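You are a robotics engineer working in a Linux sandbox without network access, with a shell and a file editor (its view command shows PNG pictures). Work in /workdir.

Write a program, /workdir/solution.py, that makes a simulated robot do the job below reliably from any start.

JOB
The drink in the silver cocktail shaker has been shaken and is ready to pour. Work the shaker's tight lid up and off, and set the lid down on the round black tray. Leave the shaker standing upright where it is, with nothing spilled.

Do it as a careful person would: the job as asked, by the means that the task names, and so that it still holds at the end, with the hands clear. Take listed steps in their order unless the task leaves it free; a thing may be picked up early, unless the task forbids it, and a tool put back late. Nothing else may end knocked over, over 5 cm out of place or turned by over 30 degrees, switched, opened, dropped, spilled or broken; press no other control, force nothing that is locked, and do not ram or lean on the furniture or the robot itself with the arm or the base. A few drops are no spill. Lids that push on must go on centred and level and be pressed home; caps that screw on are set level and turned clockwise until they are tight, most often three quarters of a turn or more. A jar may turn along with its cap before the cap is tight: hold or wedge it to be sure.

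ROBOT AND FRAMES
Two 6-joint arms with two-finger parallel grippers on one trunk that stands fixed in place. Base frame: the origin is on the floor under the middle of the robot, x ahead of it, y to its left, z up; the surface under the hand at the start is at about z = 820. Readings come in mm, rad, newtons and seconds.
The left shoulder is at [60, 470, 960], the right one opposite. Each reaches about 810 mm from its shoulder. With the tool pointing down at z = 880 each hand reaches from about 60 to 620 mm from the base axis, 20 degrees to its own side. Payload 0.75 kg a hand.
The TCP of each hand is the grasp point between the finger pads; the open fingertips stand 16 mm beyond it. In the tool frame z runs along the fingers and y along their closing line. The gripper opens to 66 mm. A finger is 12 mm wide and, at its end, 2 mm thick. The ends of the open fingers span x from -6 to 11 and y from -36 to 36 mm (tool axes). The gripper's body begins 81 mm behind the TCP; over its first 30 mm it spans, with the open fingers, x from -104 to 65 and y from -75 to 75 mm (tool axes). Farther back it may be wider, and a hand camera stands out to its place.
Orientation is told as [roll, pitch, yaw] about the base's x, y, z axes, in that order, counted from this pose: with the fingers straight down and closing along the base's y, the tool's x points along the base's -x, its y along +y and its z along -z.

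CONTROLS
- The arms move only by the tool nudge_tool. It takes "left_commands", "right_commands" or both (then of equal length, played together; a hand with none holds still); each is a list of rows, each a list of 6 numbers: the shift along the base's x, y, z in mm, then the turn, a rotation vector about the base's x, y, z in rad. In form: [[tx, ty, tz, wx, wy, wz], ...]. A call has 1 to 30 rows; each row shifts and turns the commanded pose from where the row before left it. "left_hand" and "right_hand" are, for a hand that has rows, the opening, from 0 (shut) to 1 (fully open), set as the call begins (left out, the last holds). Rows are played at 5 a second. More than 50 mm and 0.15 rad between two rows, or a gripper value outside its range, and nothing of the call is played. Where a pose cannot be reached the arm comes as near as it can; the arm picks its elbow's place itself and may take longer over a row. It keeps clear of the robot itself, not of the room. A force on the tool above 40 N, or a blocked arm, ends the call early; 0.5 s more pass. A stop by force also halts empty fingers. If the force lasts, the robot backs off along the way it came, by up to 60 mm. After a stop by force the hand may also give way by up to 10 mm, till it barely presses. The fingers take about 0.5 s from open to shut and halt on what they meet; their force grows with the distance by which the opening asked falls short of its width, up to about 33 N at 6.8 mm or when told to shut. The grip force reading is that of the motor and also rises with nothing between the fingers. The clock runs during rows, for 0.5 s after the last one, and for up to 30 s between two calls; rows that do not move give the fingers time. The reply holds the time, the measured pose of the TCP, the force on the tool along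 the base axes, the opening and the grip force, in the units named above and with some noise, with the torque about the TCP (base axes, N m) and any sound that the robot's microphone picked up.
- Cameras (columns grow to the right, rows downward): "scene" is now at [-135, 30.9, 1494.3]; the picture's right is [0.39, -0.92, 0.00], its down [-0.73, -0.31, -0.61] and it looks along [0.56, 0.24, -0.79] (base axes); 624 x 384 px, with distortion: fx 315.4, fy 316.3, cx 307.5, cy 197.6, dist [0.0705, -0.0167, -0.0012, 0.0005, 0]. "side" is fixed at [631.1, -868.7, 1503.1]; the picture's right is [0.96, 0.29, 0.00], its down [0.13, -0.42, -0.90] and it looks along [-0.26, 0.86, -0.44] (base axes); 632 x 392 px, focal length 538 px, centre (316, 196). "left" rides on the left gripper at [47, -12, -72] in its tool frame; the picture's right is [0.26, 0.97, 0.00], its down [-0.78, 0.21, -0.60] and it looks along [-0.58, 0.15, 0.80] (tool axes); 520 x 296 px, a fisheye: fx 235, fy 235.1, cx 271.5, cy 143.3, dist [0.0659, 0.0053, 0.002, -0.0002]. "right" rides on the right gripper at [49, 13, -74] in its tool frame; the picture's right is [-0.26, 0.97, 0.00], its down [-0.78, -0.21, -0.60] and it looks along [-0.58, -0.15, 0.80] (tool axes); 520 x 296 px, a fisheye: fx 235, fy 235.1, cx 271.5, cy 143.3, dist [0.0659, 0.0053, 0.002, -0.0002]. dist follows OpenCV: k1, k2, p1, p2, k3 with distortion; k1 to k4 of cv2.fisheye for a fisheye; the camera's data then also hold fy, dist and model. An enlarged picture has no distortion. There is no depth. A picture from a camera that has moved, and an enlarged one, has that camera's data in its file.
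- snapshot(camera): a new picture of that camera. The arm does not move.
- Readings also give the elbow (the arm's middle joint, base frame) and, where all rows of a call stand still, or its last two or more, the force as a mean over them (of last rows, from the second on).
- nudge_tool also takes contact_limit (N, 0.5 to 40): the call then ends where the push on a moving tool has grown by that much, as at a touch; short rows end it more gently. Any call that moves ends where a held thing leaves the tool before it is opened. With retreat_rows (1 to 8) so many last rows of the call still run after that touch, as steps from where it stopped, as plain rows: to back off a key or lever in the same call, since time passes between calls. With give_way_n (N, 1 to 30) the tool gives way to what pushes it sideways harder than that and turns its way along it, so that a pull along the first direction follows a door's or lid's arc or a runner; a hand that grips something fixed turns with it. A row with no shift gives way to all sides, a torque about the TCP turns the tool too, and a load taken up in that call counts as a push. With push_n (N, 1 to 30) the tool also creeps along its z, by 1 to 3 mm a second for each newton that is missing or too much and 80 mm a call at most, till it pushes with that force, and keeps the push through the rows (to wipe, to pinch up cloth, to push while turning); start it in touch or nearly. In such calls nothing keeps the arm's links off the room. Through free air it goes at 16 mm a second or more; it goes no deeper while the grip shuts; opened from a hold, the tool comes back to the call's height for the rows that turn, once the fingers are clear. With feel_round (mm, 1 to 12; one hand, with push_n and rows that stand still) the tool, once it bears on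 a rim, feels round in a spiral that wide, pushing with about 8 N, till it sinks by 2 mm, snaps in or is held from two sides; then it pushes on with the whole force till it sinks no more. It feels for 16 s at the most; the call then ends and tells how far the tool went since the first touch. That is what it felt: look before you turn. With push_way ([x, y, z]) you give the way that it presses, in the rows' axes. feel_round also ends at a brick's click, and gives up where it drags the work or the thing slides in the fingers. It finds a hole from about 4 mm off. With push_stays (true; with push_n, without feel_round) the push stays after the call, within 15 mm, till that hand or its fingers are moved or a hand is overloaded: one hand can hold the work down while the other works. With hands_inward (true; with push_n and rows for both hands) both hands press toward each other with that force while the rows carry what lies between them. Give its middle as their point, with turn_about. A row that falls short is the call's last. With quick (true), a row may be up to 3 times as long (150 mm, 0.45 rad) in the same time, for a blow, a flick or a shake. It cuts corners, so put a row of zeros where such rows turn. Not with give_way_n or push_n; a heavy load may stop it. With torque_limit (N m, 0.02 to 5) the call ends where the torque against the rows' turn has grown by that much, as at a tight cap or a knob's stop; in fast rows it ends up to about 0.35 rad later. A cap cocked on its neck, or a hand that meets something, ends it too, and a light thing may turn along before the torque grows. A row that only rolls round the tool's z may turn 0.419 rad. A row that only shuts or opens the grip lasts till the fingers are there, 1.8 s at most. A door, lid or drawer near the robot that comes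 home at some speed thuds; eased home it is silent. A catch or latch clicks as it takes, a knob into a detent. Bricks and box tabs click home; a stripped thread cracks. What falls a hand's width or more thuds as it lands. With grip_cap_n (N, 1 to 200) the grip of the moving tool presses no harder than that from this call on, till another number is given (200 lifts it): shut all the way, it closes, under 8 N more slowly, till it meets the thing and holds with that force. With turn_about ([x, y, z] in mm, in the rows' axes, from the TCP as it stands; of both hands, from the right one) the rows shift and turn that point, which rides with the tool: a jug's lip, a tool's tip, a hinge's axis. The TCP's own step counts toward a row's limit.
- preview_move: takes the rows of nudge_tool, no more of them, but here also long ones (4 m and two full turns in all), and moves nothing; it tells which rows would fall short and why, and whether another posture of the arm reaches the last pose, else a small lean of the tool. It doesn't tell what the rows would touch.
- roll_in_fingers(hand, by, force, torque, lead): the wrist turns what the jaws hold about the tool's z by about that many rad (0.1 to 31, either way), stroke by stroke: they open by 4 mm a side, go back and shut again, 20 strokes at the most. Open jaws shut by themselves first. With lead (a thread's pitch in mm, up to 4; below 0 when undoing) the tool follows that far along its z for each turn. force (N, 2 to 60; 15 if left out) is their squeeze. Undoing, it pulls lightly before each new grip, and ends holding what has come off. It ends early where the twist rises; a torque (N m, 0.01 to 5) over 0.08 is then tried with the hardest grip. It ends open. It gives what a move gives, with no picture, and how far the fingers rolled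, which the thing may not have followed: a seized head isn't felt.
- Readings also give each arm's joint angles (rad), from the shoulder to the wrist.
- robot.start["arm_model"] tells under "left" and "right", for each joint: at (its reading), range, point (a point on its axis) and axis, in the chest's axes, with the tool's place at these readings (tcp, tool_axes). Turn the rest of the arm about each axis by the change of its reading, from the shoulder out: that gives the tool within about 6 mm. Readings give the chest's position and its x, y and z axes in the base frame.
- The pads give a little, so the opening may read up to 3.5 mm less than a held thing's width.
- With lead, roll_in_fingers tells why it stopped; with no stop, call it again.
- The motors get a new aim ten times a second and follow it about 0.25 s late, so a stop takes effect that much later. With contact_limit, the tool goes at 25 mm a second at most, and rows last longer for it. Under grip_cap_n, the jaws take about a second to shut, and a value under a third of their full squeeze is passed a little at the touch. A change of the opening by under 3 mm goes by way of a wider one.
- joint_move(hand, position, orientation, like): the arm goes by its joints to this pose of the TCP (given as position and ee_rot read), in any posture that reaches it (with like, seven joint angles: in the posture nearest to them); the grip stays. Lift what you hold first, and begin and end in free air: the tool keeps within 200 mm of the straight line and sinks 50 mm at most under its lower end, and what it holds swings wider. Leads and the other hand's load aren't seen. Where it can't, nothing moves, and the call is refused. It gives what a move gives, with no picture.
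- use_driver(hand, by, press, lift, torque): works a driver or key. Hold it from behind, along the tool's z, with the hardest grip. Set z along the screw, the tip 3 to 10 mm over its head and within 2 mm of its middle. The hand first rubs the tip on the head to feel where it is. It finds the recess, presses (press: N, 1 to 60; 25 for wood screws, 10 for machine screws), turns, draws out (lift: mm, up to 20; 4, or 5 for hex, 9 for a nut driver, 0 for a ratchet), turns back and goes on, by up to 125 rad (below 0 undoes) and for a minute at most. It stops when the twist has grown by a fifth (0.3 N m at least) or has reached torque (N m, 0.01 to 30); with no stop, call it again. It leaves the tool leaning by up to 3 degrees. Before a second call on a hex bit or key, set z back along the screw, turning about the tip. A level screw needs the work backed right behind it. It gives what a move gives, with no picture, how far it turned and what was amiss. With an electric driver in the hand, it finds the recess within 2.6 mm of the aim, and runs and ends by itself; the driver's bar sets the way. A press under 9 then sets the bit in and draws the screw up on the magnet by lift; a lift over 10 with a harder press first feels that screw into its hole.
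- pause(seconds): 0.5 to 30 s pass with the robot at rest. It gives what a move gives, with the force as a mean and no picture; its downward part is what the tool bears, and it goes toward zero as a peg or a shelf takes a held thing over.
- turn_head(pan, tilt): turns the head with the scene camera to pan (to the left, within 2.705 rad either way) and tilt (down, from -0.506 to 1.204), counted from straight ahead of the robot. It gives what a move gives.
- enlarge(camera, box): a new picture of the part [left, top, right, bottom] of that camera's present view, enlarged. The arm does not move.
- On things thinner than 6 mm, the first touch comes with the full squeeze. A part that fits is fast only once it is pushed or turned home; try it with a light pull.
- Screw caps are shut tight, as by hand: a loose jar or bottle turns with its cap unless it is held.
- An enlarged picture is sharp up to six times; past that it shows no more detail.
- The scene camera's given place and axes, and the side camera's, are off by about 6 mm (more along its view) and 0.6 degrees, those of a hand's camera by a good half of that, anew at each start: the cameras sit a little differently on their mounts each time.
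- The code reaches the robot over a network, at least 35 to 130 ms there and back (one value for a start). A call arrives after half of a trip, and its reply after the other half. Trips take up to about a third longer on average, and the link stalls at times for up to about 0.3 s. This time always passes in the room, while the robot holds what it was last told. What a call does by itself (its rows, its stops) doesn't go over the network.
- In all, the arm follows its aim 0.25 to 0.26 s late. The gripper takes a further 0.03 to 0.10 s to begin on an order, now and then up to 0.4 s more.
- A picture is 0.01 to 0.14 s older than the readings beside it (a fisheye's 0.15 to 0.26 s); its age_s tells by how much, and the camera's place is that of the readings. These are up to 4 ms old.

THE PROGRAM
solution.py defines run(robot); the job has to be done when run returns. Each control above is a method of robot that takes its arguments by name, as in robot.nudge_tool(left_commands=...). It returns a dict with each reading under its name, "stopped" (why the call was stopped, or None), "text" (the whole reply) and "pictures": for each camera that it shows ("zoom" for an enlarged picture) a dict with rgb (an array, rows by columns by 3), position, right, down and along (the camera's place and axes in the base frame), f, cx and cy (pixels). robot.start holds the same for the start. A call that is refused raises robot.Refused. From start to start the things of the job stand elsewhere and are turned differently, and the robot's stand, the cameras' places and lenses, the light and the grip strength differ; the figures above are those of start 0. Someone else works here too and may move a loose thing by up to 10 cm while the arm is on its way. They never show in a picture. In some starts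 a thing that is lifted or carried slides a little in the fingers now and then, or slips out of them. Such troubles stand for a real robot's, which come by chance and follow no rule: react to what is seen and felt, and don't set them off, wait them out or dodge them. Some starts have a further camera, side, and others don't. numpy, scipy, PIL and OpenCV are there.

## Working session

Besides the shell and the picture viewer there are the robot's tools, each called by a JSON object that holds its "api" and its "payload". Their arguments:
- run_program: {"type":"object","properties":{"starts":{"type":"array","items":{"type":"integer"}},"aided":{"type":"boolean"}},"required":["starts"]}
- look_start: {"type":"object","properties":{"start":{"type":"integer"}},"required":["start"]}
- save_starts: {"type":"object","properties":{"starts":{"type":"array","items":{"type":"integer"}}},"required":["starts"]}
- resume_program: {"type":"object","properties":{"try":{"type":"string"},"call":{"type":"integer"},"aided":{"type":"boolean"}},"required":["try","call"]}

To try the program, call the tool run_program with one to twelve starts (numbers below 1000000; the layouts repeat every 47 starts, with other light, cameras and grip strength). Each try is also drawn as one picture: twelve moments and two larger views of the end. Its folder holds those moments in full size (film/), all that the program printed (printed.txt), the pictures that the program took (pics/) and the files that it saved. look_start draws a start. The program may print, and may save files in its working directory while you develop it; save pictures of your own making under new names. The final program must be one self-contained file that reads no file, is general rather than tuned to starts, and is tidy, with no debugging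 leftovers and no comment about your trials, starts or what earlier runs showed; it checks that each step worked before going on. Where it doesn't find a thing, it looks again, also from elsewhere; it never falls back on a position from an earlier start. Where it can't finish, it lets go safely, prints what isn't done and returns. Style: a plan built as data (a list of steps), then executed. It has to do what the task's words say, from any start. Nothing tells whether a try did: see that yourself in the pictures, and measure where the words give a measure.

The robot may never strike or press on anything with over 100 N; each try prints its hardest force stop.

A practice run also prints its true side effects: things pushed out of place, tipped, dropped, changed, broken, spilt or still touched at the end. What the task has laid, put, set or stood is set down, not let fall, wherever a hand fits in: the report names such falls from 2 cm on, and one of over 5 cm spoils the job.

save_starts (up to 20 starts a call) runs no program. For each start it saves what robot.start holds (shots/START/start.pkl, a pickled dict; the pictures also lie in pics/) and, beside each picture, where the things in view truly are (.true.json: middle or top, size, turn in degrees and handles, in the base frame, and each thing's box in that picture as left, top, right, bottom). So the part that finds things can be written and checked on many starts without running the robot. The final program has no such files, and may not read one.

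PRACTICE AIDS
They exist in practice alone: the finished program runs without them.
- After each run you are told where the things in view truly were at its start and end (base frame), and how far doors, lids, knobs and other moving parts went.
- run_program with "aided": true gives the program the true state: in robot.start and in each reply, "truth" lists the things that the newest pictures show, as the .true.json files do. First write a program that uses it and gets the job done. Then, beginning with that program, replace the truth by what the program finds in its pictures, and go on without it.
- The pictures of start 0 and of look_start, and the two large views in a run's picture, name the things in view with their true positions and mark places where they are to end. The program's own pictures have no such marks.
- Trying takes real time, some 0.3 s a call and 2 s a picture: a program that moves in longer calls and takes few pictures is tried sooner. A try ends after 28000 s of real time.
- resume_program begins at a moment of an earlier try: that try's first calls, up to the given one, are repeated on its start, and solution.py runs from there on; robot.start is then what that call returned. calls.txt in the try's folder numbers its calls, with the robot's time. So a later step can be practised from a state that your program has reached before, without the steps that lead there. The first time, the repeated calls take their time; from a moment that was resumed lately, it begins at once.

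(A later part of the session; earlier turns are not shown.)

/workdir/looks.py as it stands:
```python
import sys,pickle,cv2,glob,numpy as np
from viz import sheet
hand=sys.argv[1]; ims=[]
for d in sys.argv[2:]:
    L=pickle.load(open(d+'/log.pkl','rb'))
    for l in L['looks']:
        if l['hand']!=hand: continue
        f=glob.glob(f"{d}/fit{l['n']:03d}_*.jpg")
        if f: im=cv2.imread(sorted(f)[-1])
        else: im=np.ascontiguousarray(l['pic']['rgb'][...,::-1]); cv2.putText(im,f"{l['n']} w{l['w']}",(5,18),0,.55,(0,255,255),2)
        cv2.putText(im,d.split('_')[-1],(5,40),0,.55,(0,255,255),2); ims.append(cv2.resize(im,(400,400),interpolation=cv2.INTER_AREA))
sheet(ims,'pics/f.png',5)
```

```bash
cd /workdir && python looks.py left runs/014_start9 runs/014_start3; sed -n '/grip_lid/,/SETBACK/p' runs/014_start9/log.txt | cut -c1-150 | grep -v '^\[.*nudge_tool t=[0-9.]*$';  sed -n '/work_lid_off/,/SETBACK/p' runs/014_start3/log.txt | cut -c1-150 | grep -v '^\[.*nudge_tool t=[0-9.]*$'; grep '>> fit' runs/014_start3/log.txt
```

```text
===== grip_lid
[25] joint_move t=42.4
    l c[ 432.3  -12.1 1044.2] p[ 431.3   -8.7 1034.8] F[-8.2 12.   0.2] w66.1 g0.1 q[-1. -6.  1.]
[26] enlarge t=None left
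>> look left [ 5.4 -0.5 -5.1] 0.34
>> fit 0.278 [556.1 -87.2 963.6] d [ 38.3  35.8 -25.6] tilt [ 2.7 -2.3]
    l c[ 73.8 -20.6 -22. ] p[ 503.3  -31.4 1011.2] F[-11.5  15.   -1.6] w66.1 g0.1 q[-4. -1.  4.]
    T shaker[513.0, -121.0, 903.0] y110.0 t0 er lid[513.0, -121.0, 1005.0] y110.0 t0
    l c[2.  1.8 0. ] p[ 504.9  -30.5 1011.9] F[-10.3  13.1   0. ] w66.1 g0.0 q[-5. -1.  5.]
[29] enlarge t=None left
>> look left [ 5.4 -0.5 -5.1] 0.34
>> fit 0.064 [547.4 -92.8 971.7] d [-8.7 -5.6  8. ] tilt [ 4.5 -3. ]
>> fit 0.141 [585.9 -72.6 973.2] d [29.7 14.6  9.5] tilt [-7.5 -1.8]
    l c[ 47.1 -13.   -4.6] p[ 551.6  -43.4 1004.8] F[-14.   12.2   2.2] w66.1 g0.0 q[ 0. -5. -7.]
[31] enlarge t=None left
>> look left [ 5.4 -0.5 -5.1] 0.34
>> fit 0.061 [584.9 -68.1 978.3] d [-0.9  4.5  5.1] tilt [-7.4 -2. ]
>> fit 0.07 [593.9 -81.6 986.5] d [ 8.  -9.  13.4] tilt [-11.    0.1]
===== SETBACK in grip_lid the left hand does not see what it is to grip
===== work_lid_off
    r c[ 0.  0. -8.] p[499.7 -93.8 855.3] F[-11.1  -7.9  10.5] w64.2 g32.5 q[  0. -32.   2.]
    T shaker[498.0, -73.0, 903.0] y152.0 t0 er lid[498.0, -73.0, 1005.0] y152.0 t0
    l c[0. 0. 6.] p[ 502.4  -69.5 1023.6] F[-18.8  22.6  -5.6] w32.0 g32.9 q[-0. 32.  1.]
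    r c[ 0.   0.  -1.5] p[500.  -93.6 855.3] F[-9.3 -6.7 12.4] w64.2 g32.0 q[  0. -32.   2.]
    T shaker[498.0, -73.0, 903.0] y152.0 t0 er lid[499.0, -73.0, 1005.0] y152.0 t0
    l c[0. 0. 6.] p[ 502.4  -68.7 1023.3] F[-10.2  11.4  -0.6] w32.0 g32.6 q[-0. 34.  1.]
    r c[ 0.   0.  -1.5] p[500.5 -93.  855.1] F[-7.  -5.8 13.2] w64.2 g32.6 q[  0. -33.   2.]
    T shaker[499.0, -72.0, 903.0] y152.0 t0 er lid[499.0, -72.0, 1005.0] y152.0 t0
    l c[0. 0. 6.] p[ 502.8  -68.3 1023.3] F[-22.3  25.3  -9.6] w32.0 g32.1 q[ 0. 34.  1.]
    r c[ 0.   0.  -1.5] p[501.2 -92.4 854.9] F[-7.7 -7.1 13.1] w64.2 g32.2 q[  0. -33.   2.]
    T shaker[499.0, -72.0, 903.0] y152.0 t0 er lid[499.0, -71.0, 1005.0] y152.0 t0
[42] nudge_tool t=63.6 HEARD pop
    l c[0. 0. 6.] p[ 503.9  -69.4 1032.3] F[-15.4  17.8  -8.9] w32.0 g32.5 q[ 0. 35.  1.]
    r c[ 0.   0.  -1.5] p[501.6 -92.3 854.7] F[-7.2 -5.8 13.7] w64.1 g31.8 q[  0. -33.   2.]
    T shaker[499.0, -72.0, 903.0] y151.0 t0 er lid[500.0, -72.0, 1014.0] y152.0 t1
    l c[0. 0. 6.] p[ 504.4  -70.  1042.1] F[-14.2  16.5  -8.6] w32.0 g32.6 q[ 0. 36.  1.]
    r c[ 0.   0.  -1.5] p[501.9 -92.2 854.5] F[-6.1 -5.2 13.8] w64.1 g31.4 q[  0. -34.   2.]
    T shaker[499.0, -71.0, 903.0] y151.0 t0 er lid[501.0, -73.0, 1023.0] y152.0 t1
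[44] nudge_tool t=66.9 STOP=stopped in row 4 (left hand): the held thing left the tool; the commanded pose is now the measured one
    l c[ 0.   0.  25.7] p[ 502.9  -68.9 1074.6] F[-8.6 10.6 -6. ] w0.0 g25.3 q[ 0. 43.  1.]
    T shaker[500.0, -71.0, 903.0] y151.0 t0 er lid[505.0, -78.0, 1009.0] y144.0 t8
    # stopped in row 4 (left hand): the held thing left the tool; the commanded pose is now the measured one
===== SETBACK in work_lid_off a move was stopped: stopped in row 4 (left hand): the held thing left the tool; the commanded pose is now the measured o
>> fit 0.237 [487.2 -78.3 900.2] d [-2.8 -3.3  0.2] tilt [0.9 0.3]
>> fit 0.228 [487.1 -78.5 900.7] d [1.2 0.2 0.4] tilt [0.5 0.5]
>> fit 0.246 [506.9 -92.3 908.7] d [ 20.9 -13.6   8.5] tilt [ 1.  -2.6]
>> fit 0.218 [505.4 -90.9 907.5] d [-1.5  1.4 -1.2] tilt [-1.5 -3.5]
>> fit 0.232 [503.  -91.8 906.6] d [-2.4 -0.9 -0.9] tilt [-0.8 -3. ]
>> fit 0.237 [486.7 -78.  901. ] d [0.7 0.7 0.8] tilt [0.4 0.3]
>> fit 0.238 [500.7 -91.2 906.5] d [-2.2  0.7 -0.1] tilt [-1.  -3.4]
>> fit 0.189 [504.6 -90.5 905.8] d [ 1.7  1.4 -0.8] tilt [-1.  -3.7]
>> fit 0.267 [503.4 -71.5 981.4] d [ 17.5   7.2 -13.9] tilt [ 1.  -0.6]
>> fit 0.238 [501.7 -69.6 989.1] d [-1.7  1.8  7.7] tilt [ 1.  -0.5]
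>> fit 0.246 [501.6 -69.9 989.4] d [-0.1 -0.3  0.3] tilt [ 1.9 -1. ]
>> fit 0.198 [503.2 -71.2 996. ] d [ 1.5 -1.2  0.5] tilt [ 1.2 -1.7]
>> fit 0.165 [502.7 -70.3 996.9] d [ 0.9 -0.3  1.4] tilt [ 1.4 -2.4]
>> fit 0.178 [492.3 -78.  902.2] d [6.4 0.7 2. ] tilt [0.3 0. ]
>> fit 0.048 [565.7 299.  849.3] d [5.7 4.  0.3] tilt [0.  0.1]
>> fit 0.043 [562.7 375.3 843.9] d [ -7.3 -14.7  -5.1] tilt [0.1 0.1]
>> fit 0.063 [620.  434.  849.7] d [5.  4.  0.7] tilt [ 0.1 -0. ]
```

View /workdir/pics/f.png

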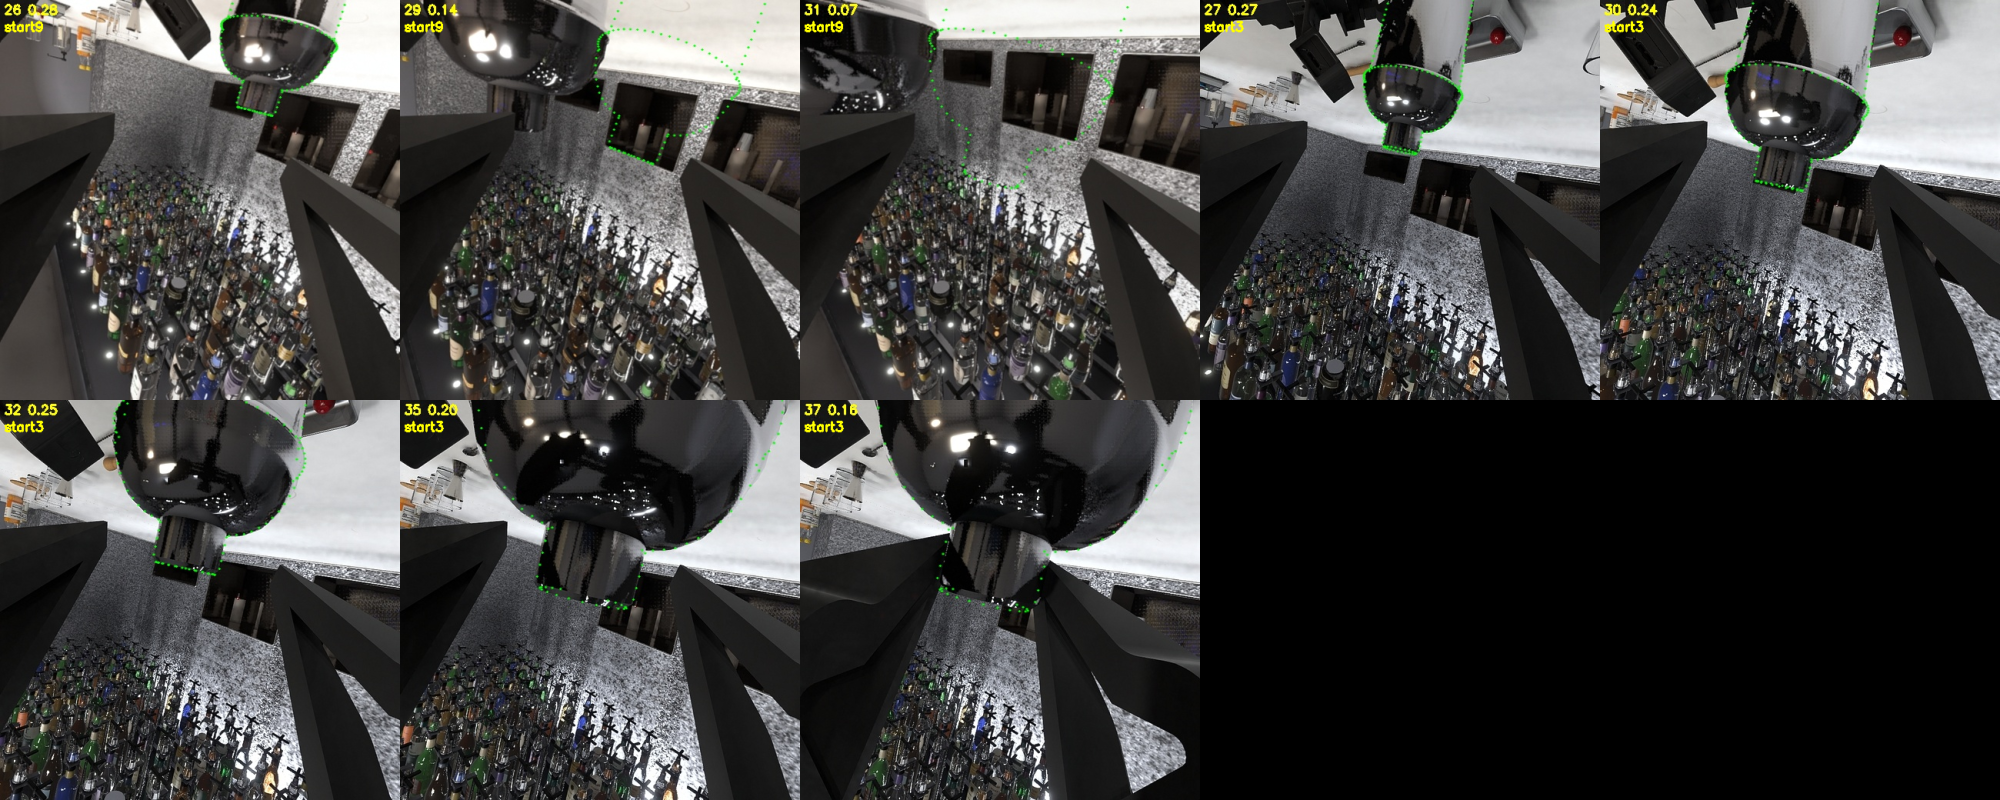

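```bash
cd /workdir && cat core.py
```

```text
"""Take the lid off a cocktail shaker and set it down on the round tray.

The right hand holds the shaker at its foot, the only place narrow enough for
the gripper. The left hand works the lid off by its knob and takes it to the
tray. Things are found by fitting their outlines to the edges in a picture.
Lengths are in mm, angles in rad.
"""
from collections import namedtuple

import cv2
import numpy as np
from scipy.spatial.transform import Rotation

UP = np.array([0., 0., 1.])
LEVEL = np.eye(3)
COUNTER = 820.
SEEN = .1

# A round thing: stretches of its wall and its sharp rings, as (height, radius),
# and the height of the part whose place matters most.
Shape = namedtuple('Shape', 'walls rings pivot')
Place = namedtuple('Place', 'foot axes score')
Step = namedtuple('Step', 'name action')

BODY = [(4, 31.2), (80, 35.6), (155.5, 40.8)]
DOME = [(4.5, 43.1), (10, 42.7), (15, 41.3), (21, 38.6), (27, 34.5), (32.4, 28), (34.6, 22), (35.5, 16.5)]
KNOB = [(35.5, 16.8), (55, 16.8)]
LID_RINGS = [(1.8, 44.6), (57, 15.2)]
LID_SEAT = 156.
KNOB_BASE = 35.5
TRAY_FLOOR = 4.


def raised(profile, by):
    return [(height + by, radius) for height, radius in profile]


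LID = Shape([DOME, KNOB], LID_RINGS, 25)
SHAKER = Shape([BODY, raised(DOME, LID_SEAT), raised(KNOB, LID_SEAT)],
               [(.8, 29.8)] + raised(LID_RINGS, LID_SEAT), 80)
OPEN_SHAKER = Shape([BODY + [(165, 41.3)]], [(.8, 29.8), (165, 41.3)], 80)
TRAY = Shape([[(2, 165), (22, 175)]], [(24, 175)], 20)


class Setback(Exception):
    """A step did not have the result that it should."""


# ---------------------------------------------------------------- geometry

def unit(vector):
    return vector / np.linalg.norm(vector, axis=-1, keepdims=True)


def rotation(vector):
    return Rotation.from_rotvec(vector).as_matrix()


def turn_between(start, end):
    return Rotation.from_matrix(end @ start.T).as_rotvec()


def pointing(yaw, pitch):
    """Tool axes with the fingers along yaw, dipped by pitch, and closing level."""
    z = np.array([np.cos(yaw) * np.cos(pitch), np.sin(yaw) * np.cos(pitch), -np.sin(pitch)])
    y = np.array([-np.sin(yaw), np.cos(yaw), 0])
    return np.c_[np.cross(y, z), y, z]


# ------------------------------------------------------------------ vision

def project(picture, points):
    axes = np.float32([picture['right'], picture['down'], picture['along']])
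    local = (np.float32(points) - np.float32(picture['position'])) @ axes.T
    depth = np.maximum(local[..., 2], 1.)
    a, b = local[..., 0] / depth, local[..., 1] / depth
    if picture.get('model') == 'radial':
        k1, k2, p1, p2, k3 = picture['dist']
        r2 = np.minimum(a * a + b * b, 3.)
        gain = 1 + r2 * (k1 + r2 * (k2 + r2 * k3))
        a, b = (a * gain + 2 * p1 * a * b + p2 * (r2 + 2 * a * a),
                b * gain + p1 * (r2 + 2 * b * b) + 2 * p2 * a * b)
    return np.float32(np.stack([picture['cx'] - .5 + picture['f'] * a,
                                picture['cy'] - .5 + picture.get('fy', picture['f']) * b], -1))


def outline(shape, eye, gap):
    """Points, gap apart, and tangents of the edges that a shape shows to an eye (its own frame)."""
    distance, bearing = np.hypot(*eye[:2]), np.arctan2(eye[1], eye[0])
    points, tangents = [], []
    for wall in map(np.array, shape.walls):
        arc = np.r_[0, np.cumsum(np.hypot(*np.diff(wall, axis=0).T))]
        along = np.linspace(0, arc[-1], 400)
        before, here, after = (np.array([np.interp(along + d, arc, column) for column in wall.T])
                               for d in (-3, 0, 3))
        (height, radius), (rise, flare) = here, after - before
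        cosine = (radius - flare / np.maximum(rise, 1e-3) * (height - eye[2])) / distance
        grazed = abs(cosine) < 1
        if not grazed.any():
            continue
        for side in (-1, 1):
            angle = bearing + side * np.arccos(np.clip(cosine, -1, 1))
            point = np.c_[radius * np.cos(angle), radius * np.sin(angle), height][grazed]
            normal = np.c_[rise * np.cos(angle), rise * np.sin(angle), -flare][grazed]
            tangent = unit(np.cross(normal, point - eye))
            length = np.r_[0, np.cumsum(abs((np.diff(point, axis=0) * tangent[1:]).sum(1)))]
            marks = np.arange(min(gap / 2, length[-1]), length[-1] + 1e-9, gap)
            keep = np.unique(np.searchsorted(length, marks))
            points.append(point[keep])
            tangents.append(tangent[keep])
    for height, radius in shape.rings:
        angle = bearing + np.linspace(0, 2 * np.pi, int(2 * np.pi * radius / gap), endpoint=False)
        points.append(np.c_[radius * np.cos(angle), radius * np.sin(angle), height + 0 * angle])
        tangents.append(np.c_[-np.sin(angle), np.cos(angle), 0 * angle])
    points, tangents, solid = np.vstack(points), np.vstack(tangents), np.vstack(shape.walls)
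    rays = points[:, None] + unit(eye - points)[:, None] * np.geomspace(2, 220, 40)[:, None]
    inside = np.interp(rays[..., 2], solid[:, 0], solid[:, 1], left=0, right=0) - 1.5
    hidden = (np.hypot(rays[..., 0], rays[..., 1]) < inside).any(1)
    return points[~hidden], tangents[~hidden]


def edge_field(picture, sigma=1.1):
    """Thin edges, coded by their direction alone: on polished steel contrast tells little."""
    grey = cv2.GaussianBlur(np.sqrt(np.float32(picture['rgb']).mean(2) + 8) * 16, (0, 0), sigma)
    gx, gy = cv2.Sobel(grey, -1, 1, 0, scale=1 / 8), cv2.Sobel(grey, -1, 0, 1, scale=1 / 8)
    slope = np.hypot(gx, gy) + 1e-6
    v, u = np.indices(slope.shape, np.float32)
    beside = [cv2.remap(slope, u + s * gx / slope, v + s * gy / slope, cv2.INTER_LINEAR) for s in (-1, 1)]
    weight = (slope >= np.maximum(*beside)) * slope ** 2 / (slope ** 2 + 1.5 ** 2) * picture.get('mask', 1)
    weight[:3] = weight[-3:] = weight[:, :3] = weight[:, -3:] = 0
    angle = np.arctan2(gy, gx)
    return np.float32(np.dstack([weight * wave(n * angle) for n in (2, 4) for wave in (np.cos, np.sin)]))


def soften(field, blur):
    near, far = (cv2.GaussianBlur(field, (0, 0), sigma) for sigma in (blur, 3 * blur + 2))
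    return (near - .7 * far) * blur * 1.8


def agreement(picture, field, points, tangents):
    """How well each of several outlines lies along the picture's edges."""
    pixels = project(picture, points)
    dx, dy = np.moveaxis(project(picture, points + tangents) - pixels, -1, 0)
    square = dx * dx + dy * dy + 1e-9
    c, s = (dy * dy - dx * dx) / square, -2 * dx * dy / square
    found = cv2.remap(field, pixels[..., 0], pixels[..., 1], cv2.INTER_LINEAR, borderValue=0)
    return (.6 * (found[..., 0] * c + found[..., 1] * s)
            + .4 * (found[..., 2] * (c * c - s * s) + found[..., 3] * 2 * c * s)).mean(1)


def search(picture, shape, height, middle, half, count=3):
    """The likeliest places of a shape that stands at this height in a square about middle."""
    field = soften(edge_field(picture, .8), 1.3)
    tile = np.stack(np.meshgrid(*[np.arange(-50, 50, 5)] * 2, [0]), -1).reshape(-1, 3)
    feet, scores = [], []
    for dx in np.arange(50 - half[0], half[0], 100):
        for dy in np.arange(50 - half[1], half[1], 100):
            centre = np.array([middle[0] + dx, middle[1] + dy, height])
            points, tangents = outline(shape, picture['position'] - centre, 6)
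            feet.append(centre + tile)
            scores.append(agreement(picture, field, points + feet[-1][:, None], tangents[None]))
    feet, scores, places = np.vstack(feet), np.concatenate(scores), []
    for _ in range(count):
        best = scores.argmax()
        places.append(Place(feet[best], LEVEL, scores[best]))
        scores[np.linalg.norm(feet - feet[best], axis=1) < 45] = -1
    return places


# Rounds of a fit, coarse to fine: blur (px), gap (mm), new trials, trials kept.
FIT_ROUNDS = [(6, 7, 0, 300), (5, 7, 6000, 200), (3.5, 6, 5000, 100), (2.5, 5, 4000, 60), (1.8, 4, 3000, 30),
              (1.3, 3, 2000, 10), (1, 2, 800, 4), (1, 2, 800, 1), (.9, 2, 600, 1)]


def fit(picture, shape, guess, shift, lean):
    """The place of a shape, given a guess that may be off by about shift and lean."""
    rng = np.random.default_rng(0)
    field = edge_field(picture)
    pivot = UP * shape.pivot
    centre = guess.foot + guess.axes @ pivot
    sight = centre - picture['position']
    pixel = np.linalg.norm(sight) / picture['f']
    spread = np.r_[np.ones(3) * shift, lean, lean]

    def placed(trials):
        axes = guess.axes @ rotation(np.c_[trials[:, 3:], np.zeros(len(trials))])
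        return centre + trials[:, :3] - axes @ pivot, axes

    trials = np.vstack([np.zeros(5), rng.uniform(-2, 2, (12000, 5)) * spread])
    for blur, gap, new, kept in FIT_ROUNDS:
        steps = rng.normal(size=(new, 5)) * [1, 1, 1, 1 / 60, 1 / 60] * rng.uniform(.15, 1, (new, 1))
        steps[:, :3] += unit(sight) * rng.normal(size=(new, 1)) * 2
        steps = np.clip(steps * blur * pixel, -spread, spread)
        trials = np.vstack([trials, trials[rng.integers(len(trials), size=new)] + steps])
        feet, axes = placed(trials)
        points, tangents = map(np.float32, outline(shape, (picture['position'] - feet[0]) @ axes[0], gap))
        turns, soft = np.float32(axes).transpose(0, 2, 1), soften(field, blur)
        scores = np.concatenate([
            agreement(picture, soft, points @ turns[part] + np.float32(feet[part, None]), tangents @ turns[part])
            for part in np.array_split(np.arange(len(trials)), 6)])
        order = np.argsort(.002 * ((trials / spread) ** 2).sum(1) - scores)[:kept]
        trials = trials[order]
    foot, axes = feet[order[0]], axes[order[0]]
    pixels = project(picture, points @ axes.T + foot)[None]
    mask = picture.get('mask', np.ones(field.shape[:2], np.uint8))
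    in_view = cv2.remap(mask, pixels[..., 0], pixels[..., 1], cv2.INTER_NEAREST, borderValue=0).mean()
    return Place(foot, axes, float(scores[order[0]] / max(in_view, .5)))


# One finger in tool axes, y counted from its pad: edges (from, to, samples) and corners.
FINGER_EDGES = [((7.4, 0, 16), (-2.4, 0, 16), 10), ((-2.4, 0, 16), (-10.6, 0, -25), 20),
                ((7.4, 1.8, 16), (13.4, 11.2, -10), 20), ((7.4, 0, 16), (13.8, 0, -10), 8)]
FINGER_HULL = [(8.2, -.8, 16.5), (-3.2, -.8, 16.5), (8.2, 2.6, 16.5), (-15, -.8, -40),
               (21, -.8, -35), (21, 21, -35), (-15, 21, -35)]


def on_fingers(points, width):
    return [(np.array(points) + [0, width / 2, 0]) * [1, side, 1] for side in (-1, 1)]


def mount_error(picture, position, axes, width):
    """How far, in tool axes, a hand's camera sees its own fingers from where they should be."""
    points, tangents = [], []
    for start, end, samples in FINGER_EDGES:
        for a, b in on_fingers([start, end], width):
            points.append(a + (b - a) * np.linspace(.05, .95, samples)[:, None])
            tangents.append(np.tile(unit(b - a), (samples, 1)))
    points, tangents = np.vstack(points) @ axes.T + position, np.vstack(tangents) @ axes.T
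    rng, field = np.random.default_rng(0), edge_field(picture)
    trials = rng.uniform(-12, 12, (6000, 3))
    for blur, kept, step in [(5, 60, 2), (3, 20, 1.2), (2, 5, .6), (1, 1, .3), (1, 1, .1), (1, 1, 0)]:
        scores = agreement(picture, soften(field, blur), points + (trials @ axes.T)[:, None], tangents[None])
        best = trials[np.argsort(-scores)[:kept]]
        trials = np.vstack([best, best[rng.integers(kept, size=1500)] + rng.normal(size=(1500, 3)) * step])
    return best[0], float(scores.max())


def finger_mask(picture, position, axes, width):
    mask = np.ones(picture['rgb'].shape[:2], np.uint8)
    for hull in on_fingers(FINGER_HULL, width):
        pixels = project(picture, hull @ axes.T + position).clip(-5000, 5000)
        cv2.fillConvexPoly(mask, cv2.convexHull(np.int32(pixels)), 0)
    return mask


# ------------------------------------------------------------------- robot

class Link:
    """The robot and its latest readings."""

    def __init__(self, robot):
        self.robot = robot
        self.readings = robot.start

    def act(self, control, **arguments):
        try:
            self.readings = getattr(self.robot, control)(**arguments)
        except self.robot.Refused as refusal:
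            raise Setback(f'a move was refused: {refusal}')
        if self.readings['stopped']:
            raise Setback(f"a move was stopped: {self.readings['stopped']}")

    def snapshot(self, camera):
        return self.robot.snapshot(camera=camera)['pictures'][camera]

    def enlarge(self, camera, box):
        return self.robot.enlarge(camera=camera, box=box)['pictures']['zoom']


class Arm:
    UPPER, FORE, TOOL, CRANK = 306., 300., 200., .196
    READ_AXES = np.diag([-1., 1., -1.])
    VIEW = [123, 0, 419, 296]

    def __init__(self, link, name):
        self.link, self.name = link, name
        self.side = 1 if name == 'left' else -1
        self.shoulder = np.array([60., 470. * self.side, 960.])
        self.aim = self.position, self.axes
        self.mount, self.mount_score = np.zeros(3), 0.

    def read(self, what):
        return self.link.readings[f'{self.name}_{what}']

    @property
    def position(self):
        return np.array(self.read('position'))

    @property
    def axes(self):
        return Rotation.from_euler('xyz', self.read('ee_rot')).as_matrix() @ self.READ_AXES

    @property
    def width(self):
        return self.read('width')

    def bearing(self, point):
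        return np.arctan2(*(point - self.shoulder)[1::-1])

    def in_plane(self, position, axes, about=UP):
        """The axes, turned so that the fingers lie in the arm's plane: the wrist then never flips."""
        side = pointing(self.bearing(position), 0)[:, 1]
        for _ in range(3):
            axes = rotation(-about * (axes[:, 2] @ side) / (np.cross(about, axes[:, 2]) @ side)) @ axes
        return axes

    def posture(self, position, axes):
        """Rough joint angles for a pose, elbow up, and the reach that the arm has to spare."""
        wrist = position - self.TOOL * axes[:, 2]
        heading, full = self.bearing(wrist), self.UPPER + self.FORE
        span = np.linalg.norm(wrist - self.shoulder)
        rise = np.arcsin((wrist - self.shoulder)[2] / span)
        fold = np.arccos(min(span / full, 1))
        down, _, ahead = axes[:, 2] @ pointing(heading, fold - rise)
        bend = np.copysign(np.arccos(min(ahead, 1)), down)
        return [-self.side * heading, np.pi / 2 - rise - fold - self.CRANK, 0.,
                2 * fold + self.CRANK, 0., bend, 0.], full - span

    def pose_at(self, place, pitch, height, back=0.):
        """The hand's pose at a height on a thing's axis, drawn back across it by back."""
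        axis = place.axes[:, 2]
        point = place.foot + axis * height
        ahead = unit(np.cross(pointing(self.bearing(point), 0)[:, 1], axis))
        upright = np.c_[ahead, np.cross(axis, ahead), axis]
        return point - back * ahead, self.in_plane(point, upright @ pointing(0, pitch), axis)

    def travel(self, position, axes):
        orientation = Rotation.from_matrix(axes @ self.READ_AXES).as_euler('xyz')
        self.link.act('joint_move', hand=self.name, position=position.tolist(), orientation=orientation.tolist(),
                      like=[float(angle) for angle in self.posture(position, axes)[0]])
        self.aim = position, axes

    def rows(self, shift=(0, 0, 0), turn=(0, 0, 0), count=1, rest=1):
        """Rows for a move, which the aim is taken to have made."""
        rows = []
        for _ in range(count):
            position = self.aim[0] + np.divide(shift, count)
            axes = self.in_plane(position, rotation(np.divide(turn, count)) @ self.aim[1])
            rows.append(np.r_[position - self.aim[0], turn_between(self.aim[1], axes)].tolist())
            self.aim = position, axes
        return {f'{self.name}_commands': rows + [[0.] * 6] * rest}

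    def nudge(self, shift, turn=(0, 0, 0), step=25.):
        count = int(max(np.linalg.norm(shift) / step, np.linalg.norm(turn) / .1)) + 1
        self.link.act('nudge_tool', **self.rows(shift, turn, min(count, 29)))

    def reach(self, position, axes, slack, step=25., tries=4):
        """Go to a pose and make up for what the soft joints fall short; slack is ahead, aside and up."""
        frame = rotation(UP * self.bearing(position))
        self.nudge(position - self.position, turn_between(self.axes, axes), step)
        for _ in range(tries):
            miss, turn = (position - self.position) @ frame, turn_between(self.axes, axes) * [1, 1, 0]
            off, askew = abs(miss) > slack, np.linalg.norm(turn) > .025
            if not (off.any() or askew):
                return
            self.nudge(frame @ (miss * off), turn * askew, step)
        if np.linalg.norm(position - self.position) > 12:
            raise Setback(f'the {self.name} hand did not get to its place')

    def set_opening(self, opening):
        self.link.act('nudge_tool', **self.rows(count=0, rest=5), **{f'{self.name}_hand': opening})

    def rise_off(self):
        """Lift the aim through the joints' friction until the hand starts to follow."""
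        start = self.position[2]
        for _ in range(6):
            self.nudge(4 * UP)
            if self.position[2] > start + .6:
                return

    def look(self):
        """A picture from the hand's camera, its place corrected and the fingers masked."""
        picture = self.link.enlarge(self.name, self.VIEW)
        hand = self.position, self.axes, self.width
        if self.width > 65 and self.mount_score < .3:
            mount, score = mount_error(picture, *hand)
            if score > self.mount_score:
                self.mount, self.mount_score = mount, score
        picture = dict(picture, position=picture['position'] - self.axes @ self.mount)
        return dict(picture, mask=finger_mask(picture, *hand))

    def see(self, shape, guess, shift, lean):
        """Where the hand's camera sees a thing, in the terms of this arm's readings."""
        picture = self.look()
        for wider in (1, 2.5):
            place = fit(picture, shape, guess, shift * wider, min(lean * wider, .08))
            if place.score > SEEN:
                return place
        raise Setback(f'the {self.name} hand does not see what it is to grip')

    def park(self):
        self.travel(self.shoulder + [330, 0, 200], pointing(0, .8))


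# --------------------------------------------------------------------- job

def knob_stance(pitch):
    """Height on the lid and setback that put the fingertips just over the dome and just past the axis."""
    return (KNOB_BASE + 2 + 16 * np.sin(pitch) + 7.4 * np.cos(pitch),
            max(16 * np.cos(pitch) - 7.4 * np.sin(pitch) - 6, -1))


class Job:
    WORKSPACE = (500, 150), (300, 600)
    FOOT_PITCH, FOOT_HEIGHT, FOOT_BACK = np.radians(25), 30., 9.

    def __init__(self, robot):
        self.link = Link(robot)
        self.left, self.right = Arm(self.link, 'left'), Arm(self.link, 'right')
        self.scene = self.shaker = self.tray = self.lid = None
        self.pressed = 0.

    def look_closely(self, shape, guess, shift=10):
        middle = guess.foot + UP * shape.pivot
        size = max(np.vstack(shape.walls).max(), 100) * 1.1
        half = size * self.scene['f'] / np.linalg.norm(middle - self.scene['position'])
        rows, columns = self.scene['rgb'].shape[:2]
        u, v = project(self.scene, middle)
        u, v = np.clip(u, half, columns - half), np.clip(v, half, rows - half)
        picture = self.link.enlarge('scene', [int(x) for x in (u - half, v - half, u + half, v + half)])
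        return fit(picture, shape, guess, [shift, shift, 4], .008)

    def find(self, shape, height, area):
        for guess in search(self.scene, shape, height, *area):
            place = self.look_closely(shape, guess)
            if place.score > .13:
                return Place(place.foot, LEVEL, place.score)
        return None

    def survey(self):
        self.left.park()
        self.right.park()
        self.link.act('turn_head', pan=.25, tilt=.85)
        self.scene = self.link.snapshot('scene')
        self.shaker = self.find(SHAKER, COUNTER, self.WORKSPACE)
        self.tray = search(self.scene, TRAY, COUNTER, *self.WORKSPACE)[0]
        if not self.shaker:
            raise Setback('the shaker was not found')

    def knob_pitch(self):
        """The steepest way to the knob, up to 40 degrees, that leaves reach for lifting."""
        for pitch in np.radians(np.arange(40, 15, -2.5)):
            if self.left.posture(*self.left.pose_at(self.shaker, pitch, 265))[1] > 25:
                break
        return pitch

    def come_near(self):
        for _ in range(3):
            self.left.travel(*self.left.pose_at(self.shaker, self.knob_pitch(), 290, 170))
            self.right.travel(*self.right.pose_at(self.shaker, self.FOOT_PITCH, 180, 170))
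            if self.shaker_stays():
                return
        raise Setback('the shaker does not stay in one place')

    def shaker_stays(self):
        now = self.look_closely(SHAKER, self.shaker, 4)
        if now.score > .12 and np.linalg.norm((now.foot - self.shaker.foot)[:2]) < 10:
            return True
        self.scene = self.link.snapshot('scene')
        self.shaker = self.find(SHAKER, COUNTER, self.WORKSPACE)
        if not self.shaker:
            raise Setback('the shaker is out of sight')
        return False

    def hold_shaker(self):
        arm, pitch = self.right, self.FOOT_PITCH
        arm.travel(*arm.pose_at(self.shaker, pitch, 80, 140))
        place = arm.see(SHAKER, self.shaker, 18, .06)
        for height, back, shift, lean in [(48, 90, 5, .03), (34, 55, 2.5, .015)]:
            arm.reach(*arm.pose_at(place, pitch, height, back), slack=(8, 2, 5))
            place = arm.see(SHAKER, place, shift, lean)
        if not self.shaker_stays():
            raise Setback('the shaker has been moved')
        for back in (42, 30, 18, self.FOOT_BACK):
            arm.reach(*arm.pose_at(place, pitch, self.FOOT_HEIGHT, back), slack=(3, .8, 3), step=5, tries=3)
            if back in (30, self.FOOT_BACK):
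                fit(arm.look(), SHAKER, place, 3, .01)
        arm.set_opening(0)
        if arm.width < 61:
            raise Setback('the right hand has no hold on the shaker')

    def grip_lid(self):
        arm, pitch, shape = self.left, self.knob_pitch(), SHAKER._replace(pivot=175)
        height, back = knob_stance(pitch)
        height += LID_SEAT
        arm.travel(*arm.pose_at(self.shaker, pitch, 230, 140))
        place = arm.see(shape, self.shaker, 20, .06)
        for above, away, shift, lean in [(14, 80, 6, .03), (7, 42, 4, .02)]:
            arm.reach(*arm.pose_at(place, pitch, height + above, away), slack=(8, 2, 5))
            place = arm.see(shape, place, shift, lean)
        arm.reach(*arm.pose_at(place, pitch, height + 3, 22), slack=(4, 1, 3), step=8, tries=2)
        arm.reach(*arm.pose_at(place, pitch, height, back), slack=(2, 1, 1.5), step=5)
        self.lid = Place(place.foot + place.axes[:, 2] * LID_SEAT, place.axes, place.score)
        fit(arm.look(), LID, self.lid, 3, .02)
        arm.set_opening(0)
        if not 28 < arm.width < 37:
            raise Setback('the left hand has no hold on the knob')
        self.held = Place((self.lid.foot - arm.position) @ arm.axes, arm.axes.T @ self.lid.axes, 0)
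        self.check_hold()

    def check_hold(self):
        arm = self.left
        guess = Place(arm.position + arm.axes @ self.held.foot, arm.axes @ self.held.axes, 0)
        fit(arm.look(), LID, guess, [3, 3, 8], .04)

    def work_lid_off(self):
        self.right.nudge(-8 * UP, step=5)
        self.pressed = 8.
        start, foot_width = self.left.position[2] - self.right.position[2], self.right.width
        for _ in range(10):
            self.link.act('nudge_tool', **self.left.rows(6 * UP, count=2), **self.right.rows(-1.5 * UP, count=2))
            self.pressed += 1.5
            if self.left.width < 28 or self.right.width < foot_width - 2:
                raise Setback('a hand slipped while pulling')
            risen = self.left.position[2] - self.right.position[2] - start
            if risen > 10:
                break
        else:
            raise Setback('the lid does not come off')
        self.left.nudge((45 - risen) * UP, step=12)
        self.check_hold()

    def carry_lid(self):
        arm = self.left
        self.scene = self.link.snapshot('scene')
        tray = search(self.scene, TRAY, COUNTER, self.tray.foot, (150, 150))[0]
        if tray.score > .15:
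            self.tray = tray
        level = self.held.axes.T
        foot = self.tray.foot + UP * (TRAY_FLOOR + 60)
        axes = arm.in_plane(foot, rotation(UP * (arm.bearing(foot) - np.arctan2(*level[1::-1, 2]))) @ level)
        position = foot - axes @ self.held.foot
        arm.nudge(110 * unit((position - arm.position) * [1, 1, 0]))
        arm.travel(position, arm.in_plane(position, axes))
        self.floor = position[2] - 60
        if arm.width < 28:
            raise Setback('the lid has slipped out of the fingers')
        self.check_hold()
        self.scene = self.link.snapshot('scene')
        search(self.scene, TRAY, COUNTER, self.tray.foot, (150, 150))

    def set_lid_down(self):
        arm = self.left
        arm.nudge(-20 * UP, step=8)
        heights = [arm.position[2]]
        while len(heights) < 4 or heights[-4] - heights[-1] > 6:
            if heights[-1] < self.floor - 45:
                raise Setback('the lid did not meet the tray')
            arm.nudge(-5 * UP, step=3)
            heights.append(arm.position[2])
        arm.nudge((19 - heights[-4] + heights[-1]) * UP, step=6)
        arm.set_opening(1)
        arm.rise_off()
        arm.nudge(-40 * arm.axes[:, 2] + 40 * UP, step=15)

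    def release_shaker(self):
        arm = self.right
        arm.nudge((self.pressed + 5) * UP, step=6)
        arm.set_opening(1)
        arm.rise_off()
        away = -unit(arm.axes[:, 2] * [1, 1, 0])
        arm.nudge(25 * away + 3 * UP, step=6)
        arm.nudge(80 * away + 40 * UP)

    def check(self):
        self.left.park()
        self.right.park()
        self.scene = self.link.snapshot('scene')
        self.look_closely(OPEN_SHAKER, self.shaker)
        self.find(LID, COUNTER + TRAY_FLOOR, (self.tray.foot, (150, 150)))


def run(robot):
    job = Job(robot)
    plan = [Step(action.__name__, action) for action in (
        job.survey, job.come_near, job.hold_shaker, job.grip_lid, job.work_lid_off, job.carry_lid,
        job.set_lid_down, job.release_shaker, job.check)]
    for step in plan:
        try:
            step.action()
        except Setback as setback:
            print(f'{step.name}: {setback}'[:100])
            if job.right.width < 65:
                job.left.park()
                job.release_shaker()
                job.check()
            return
```

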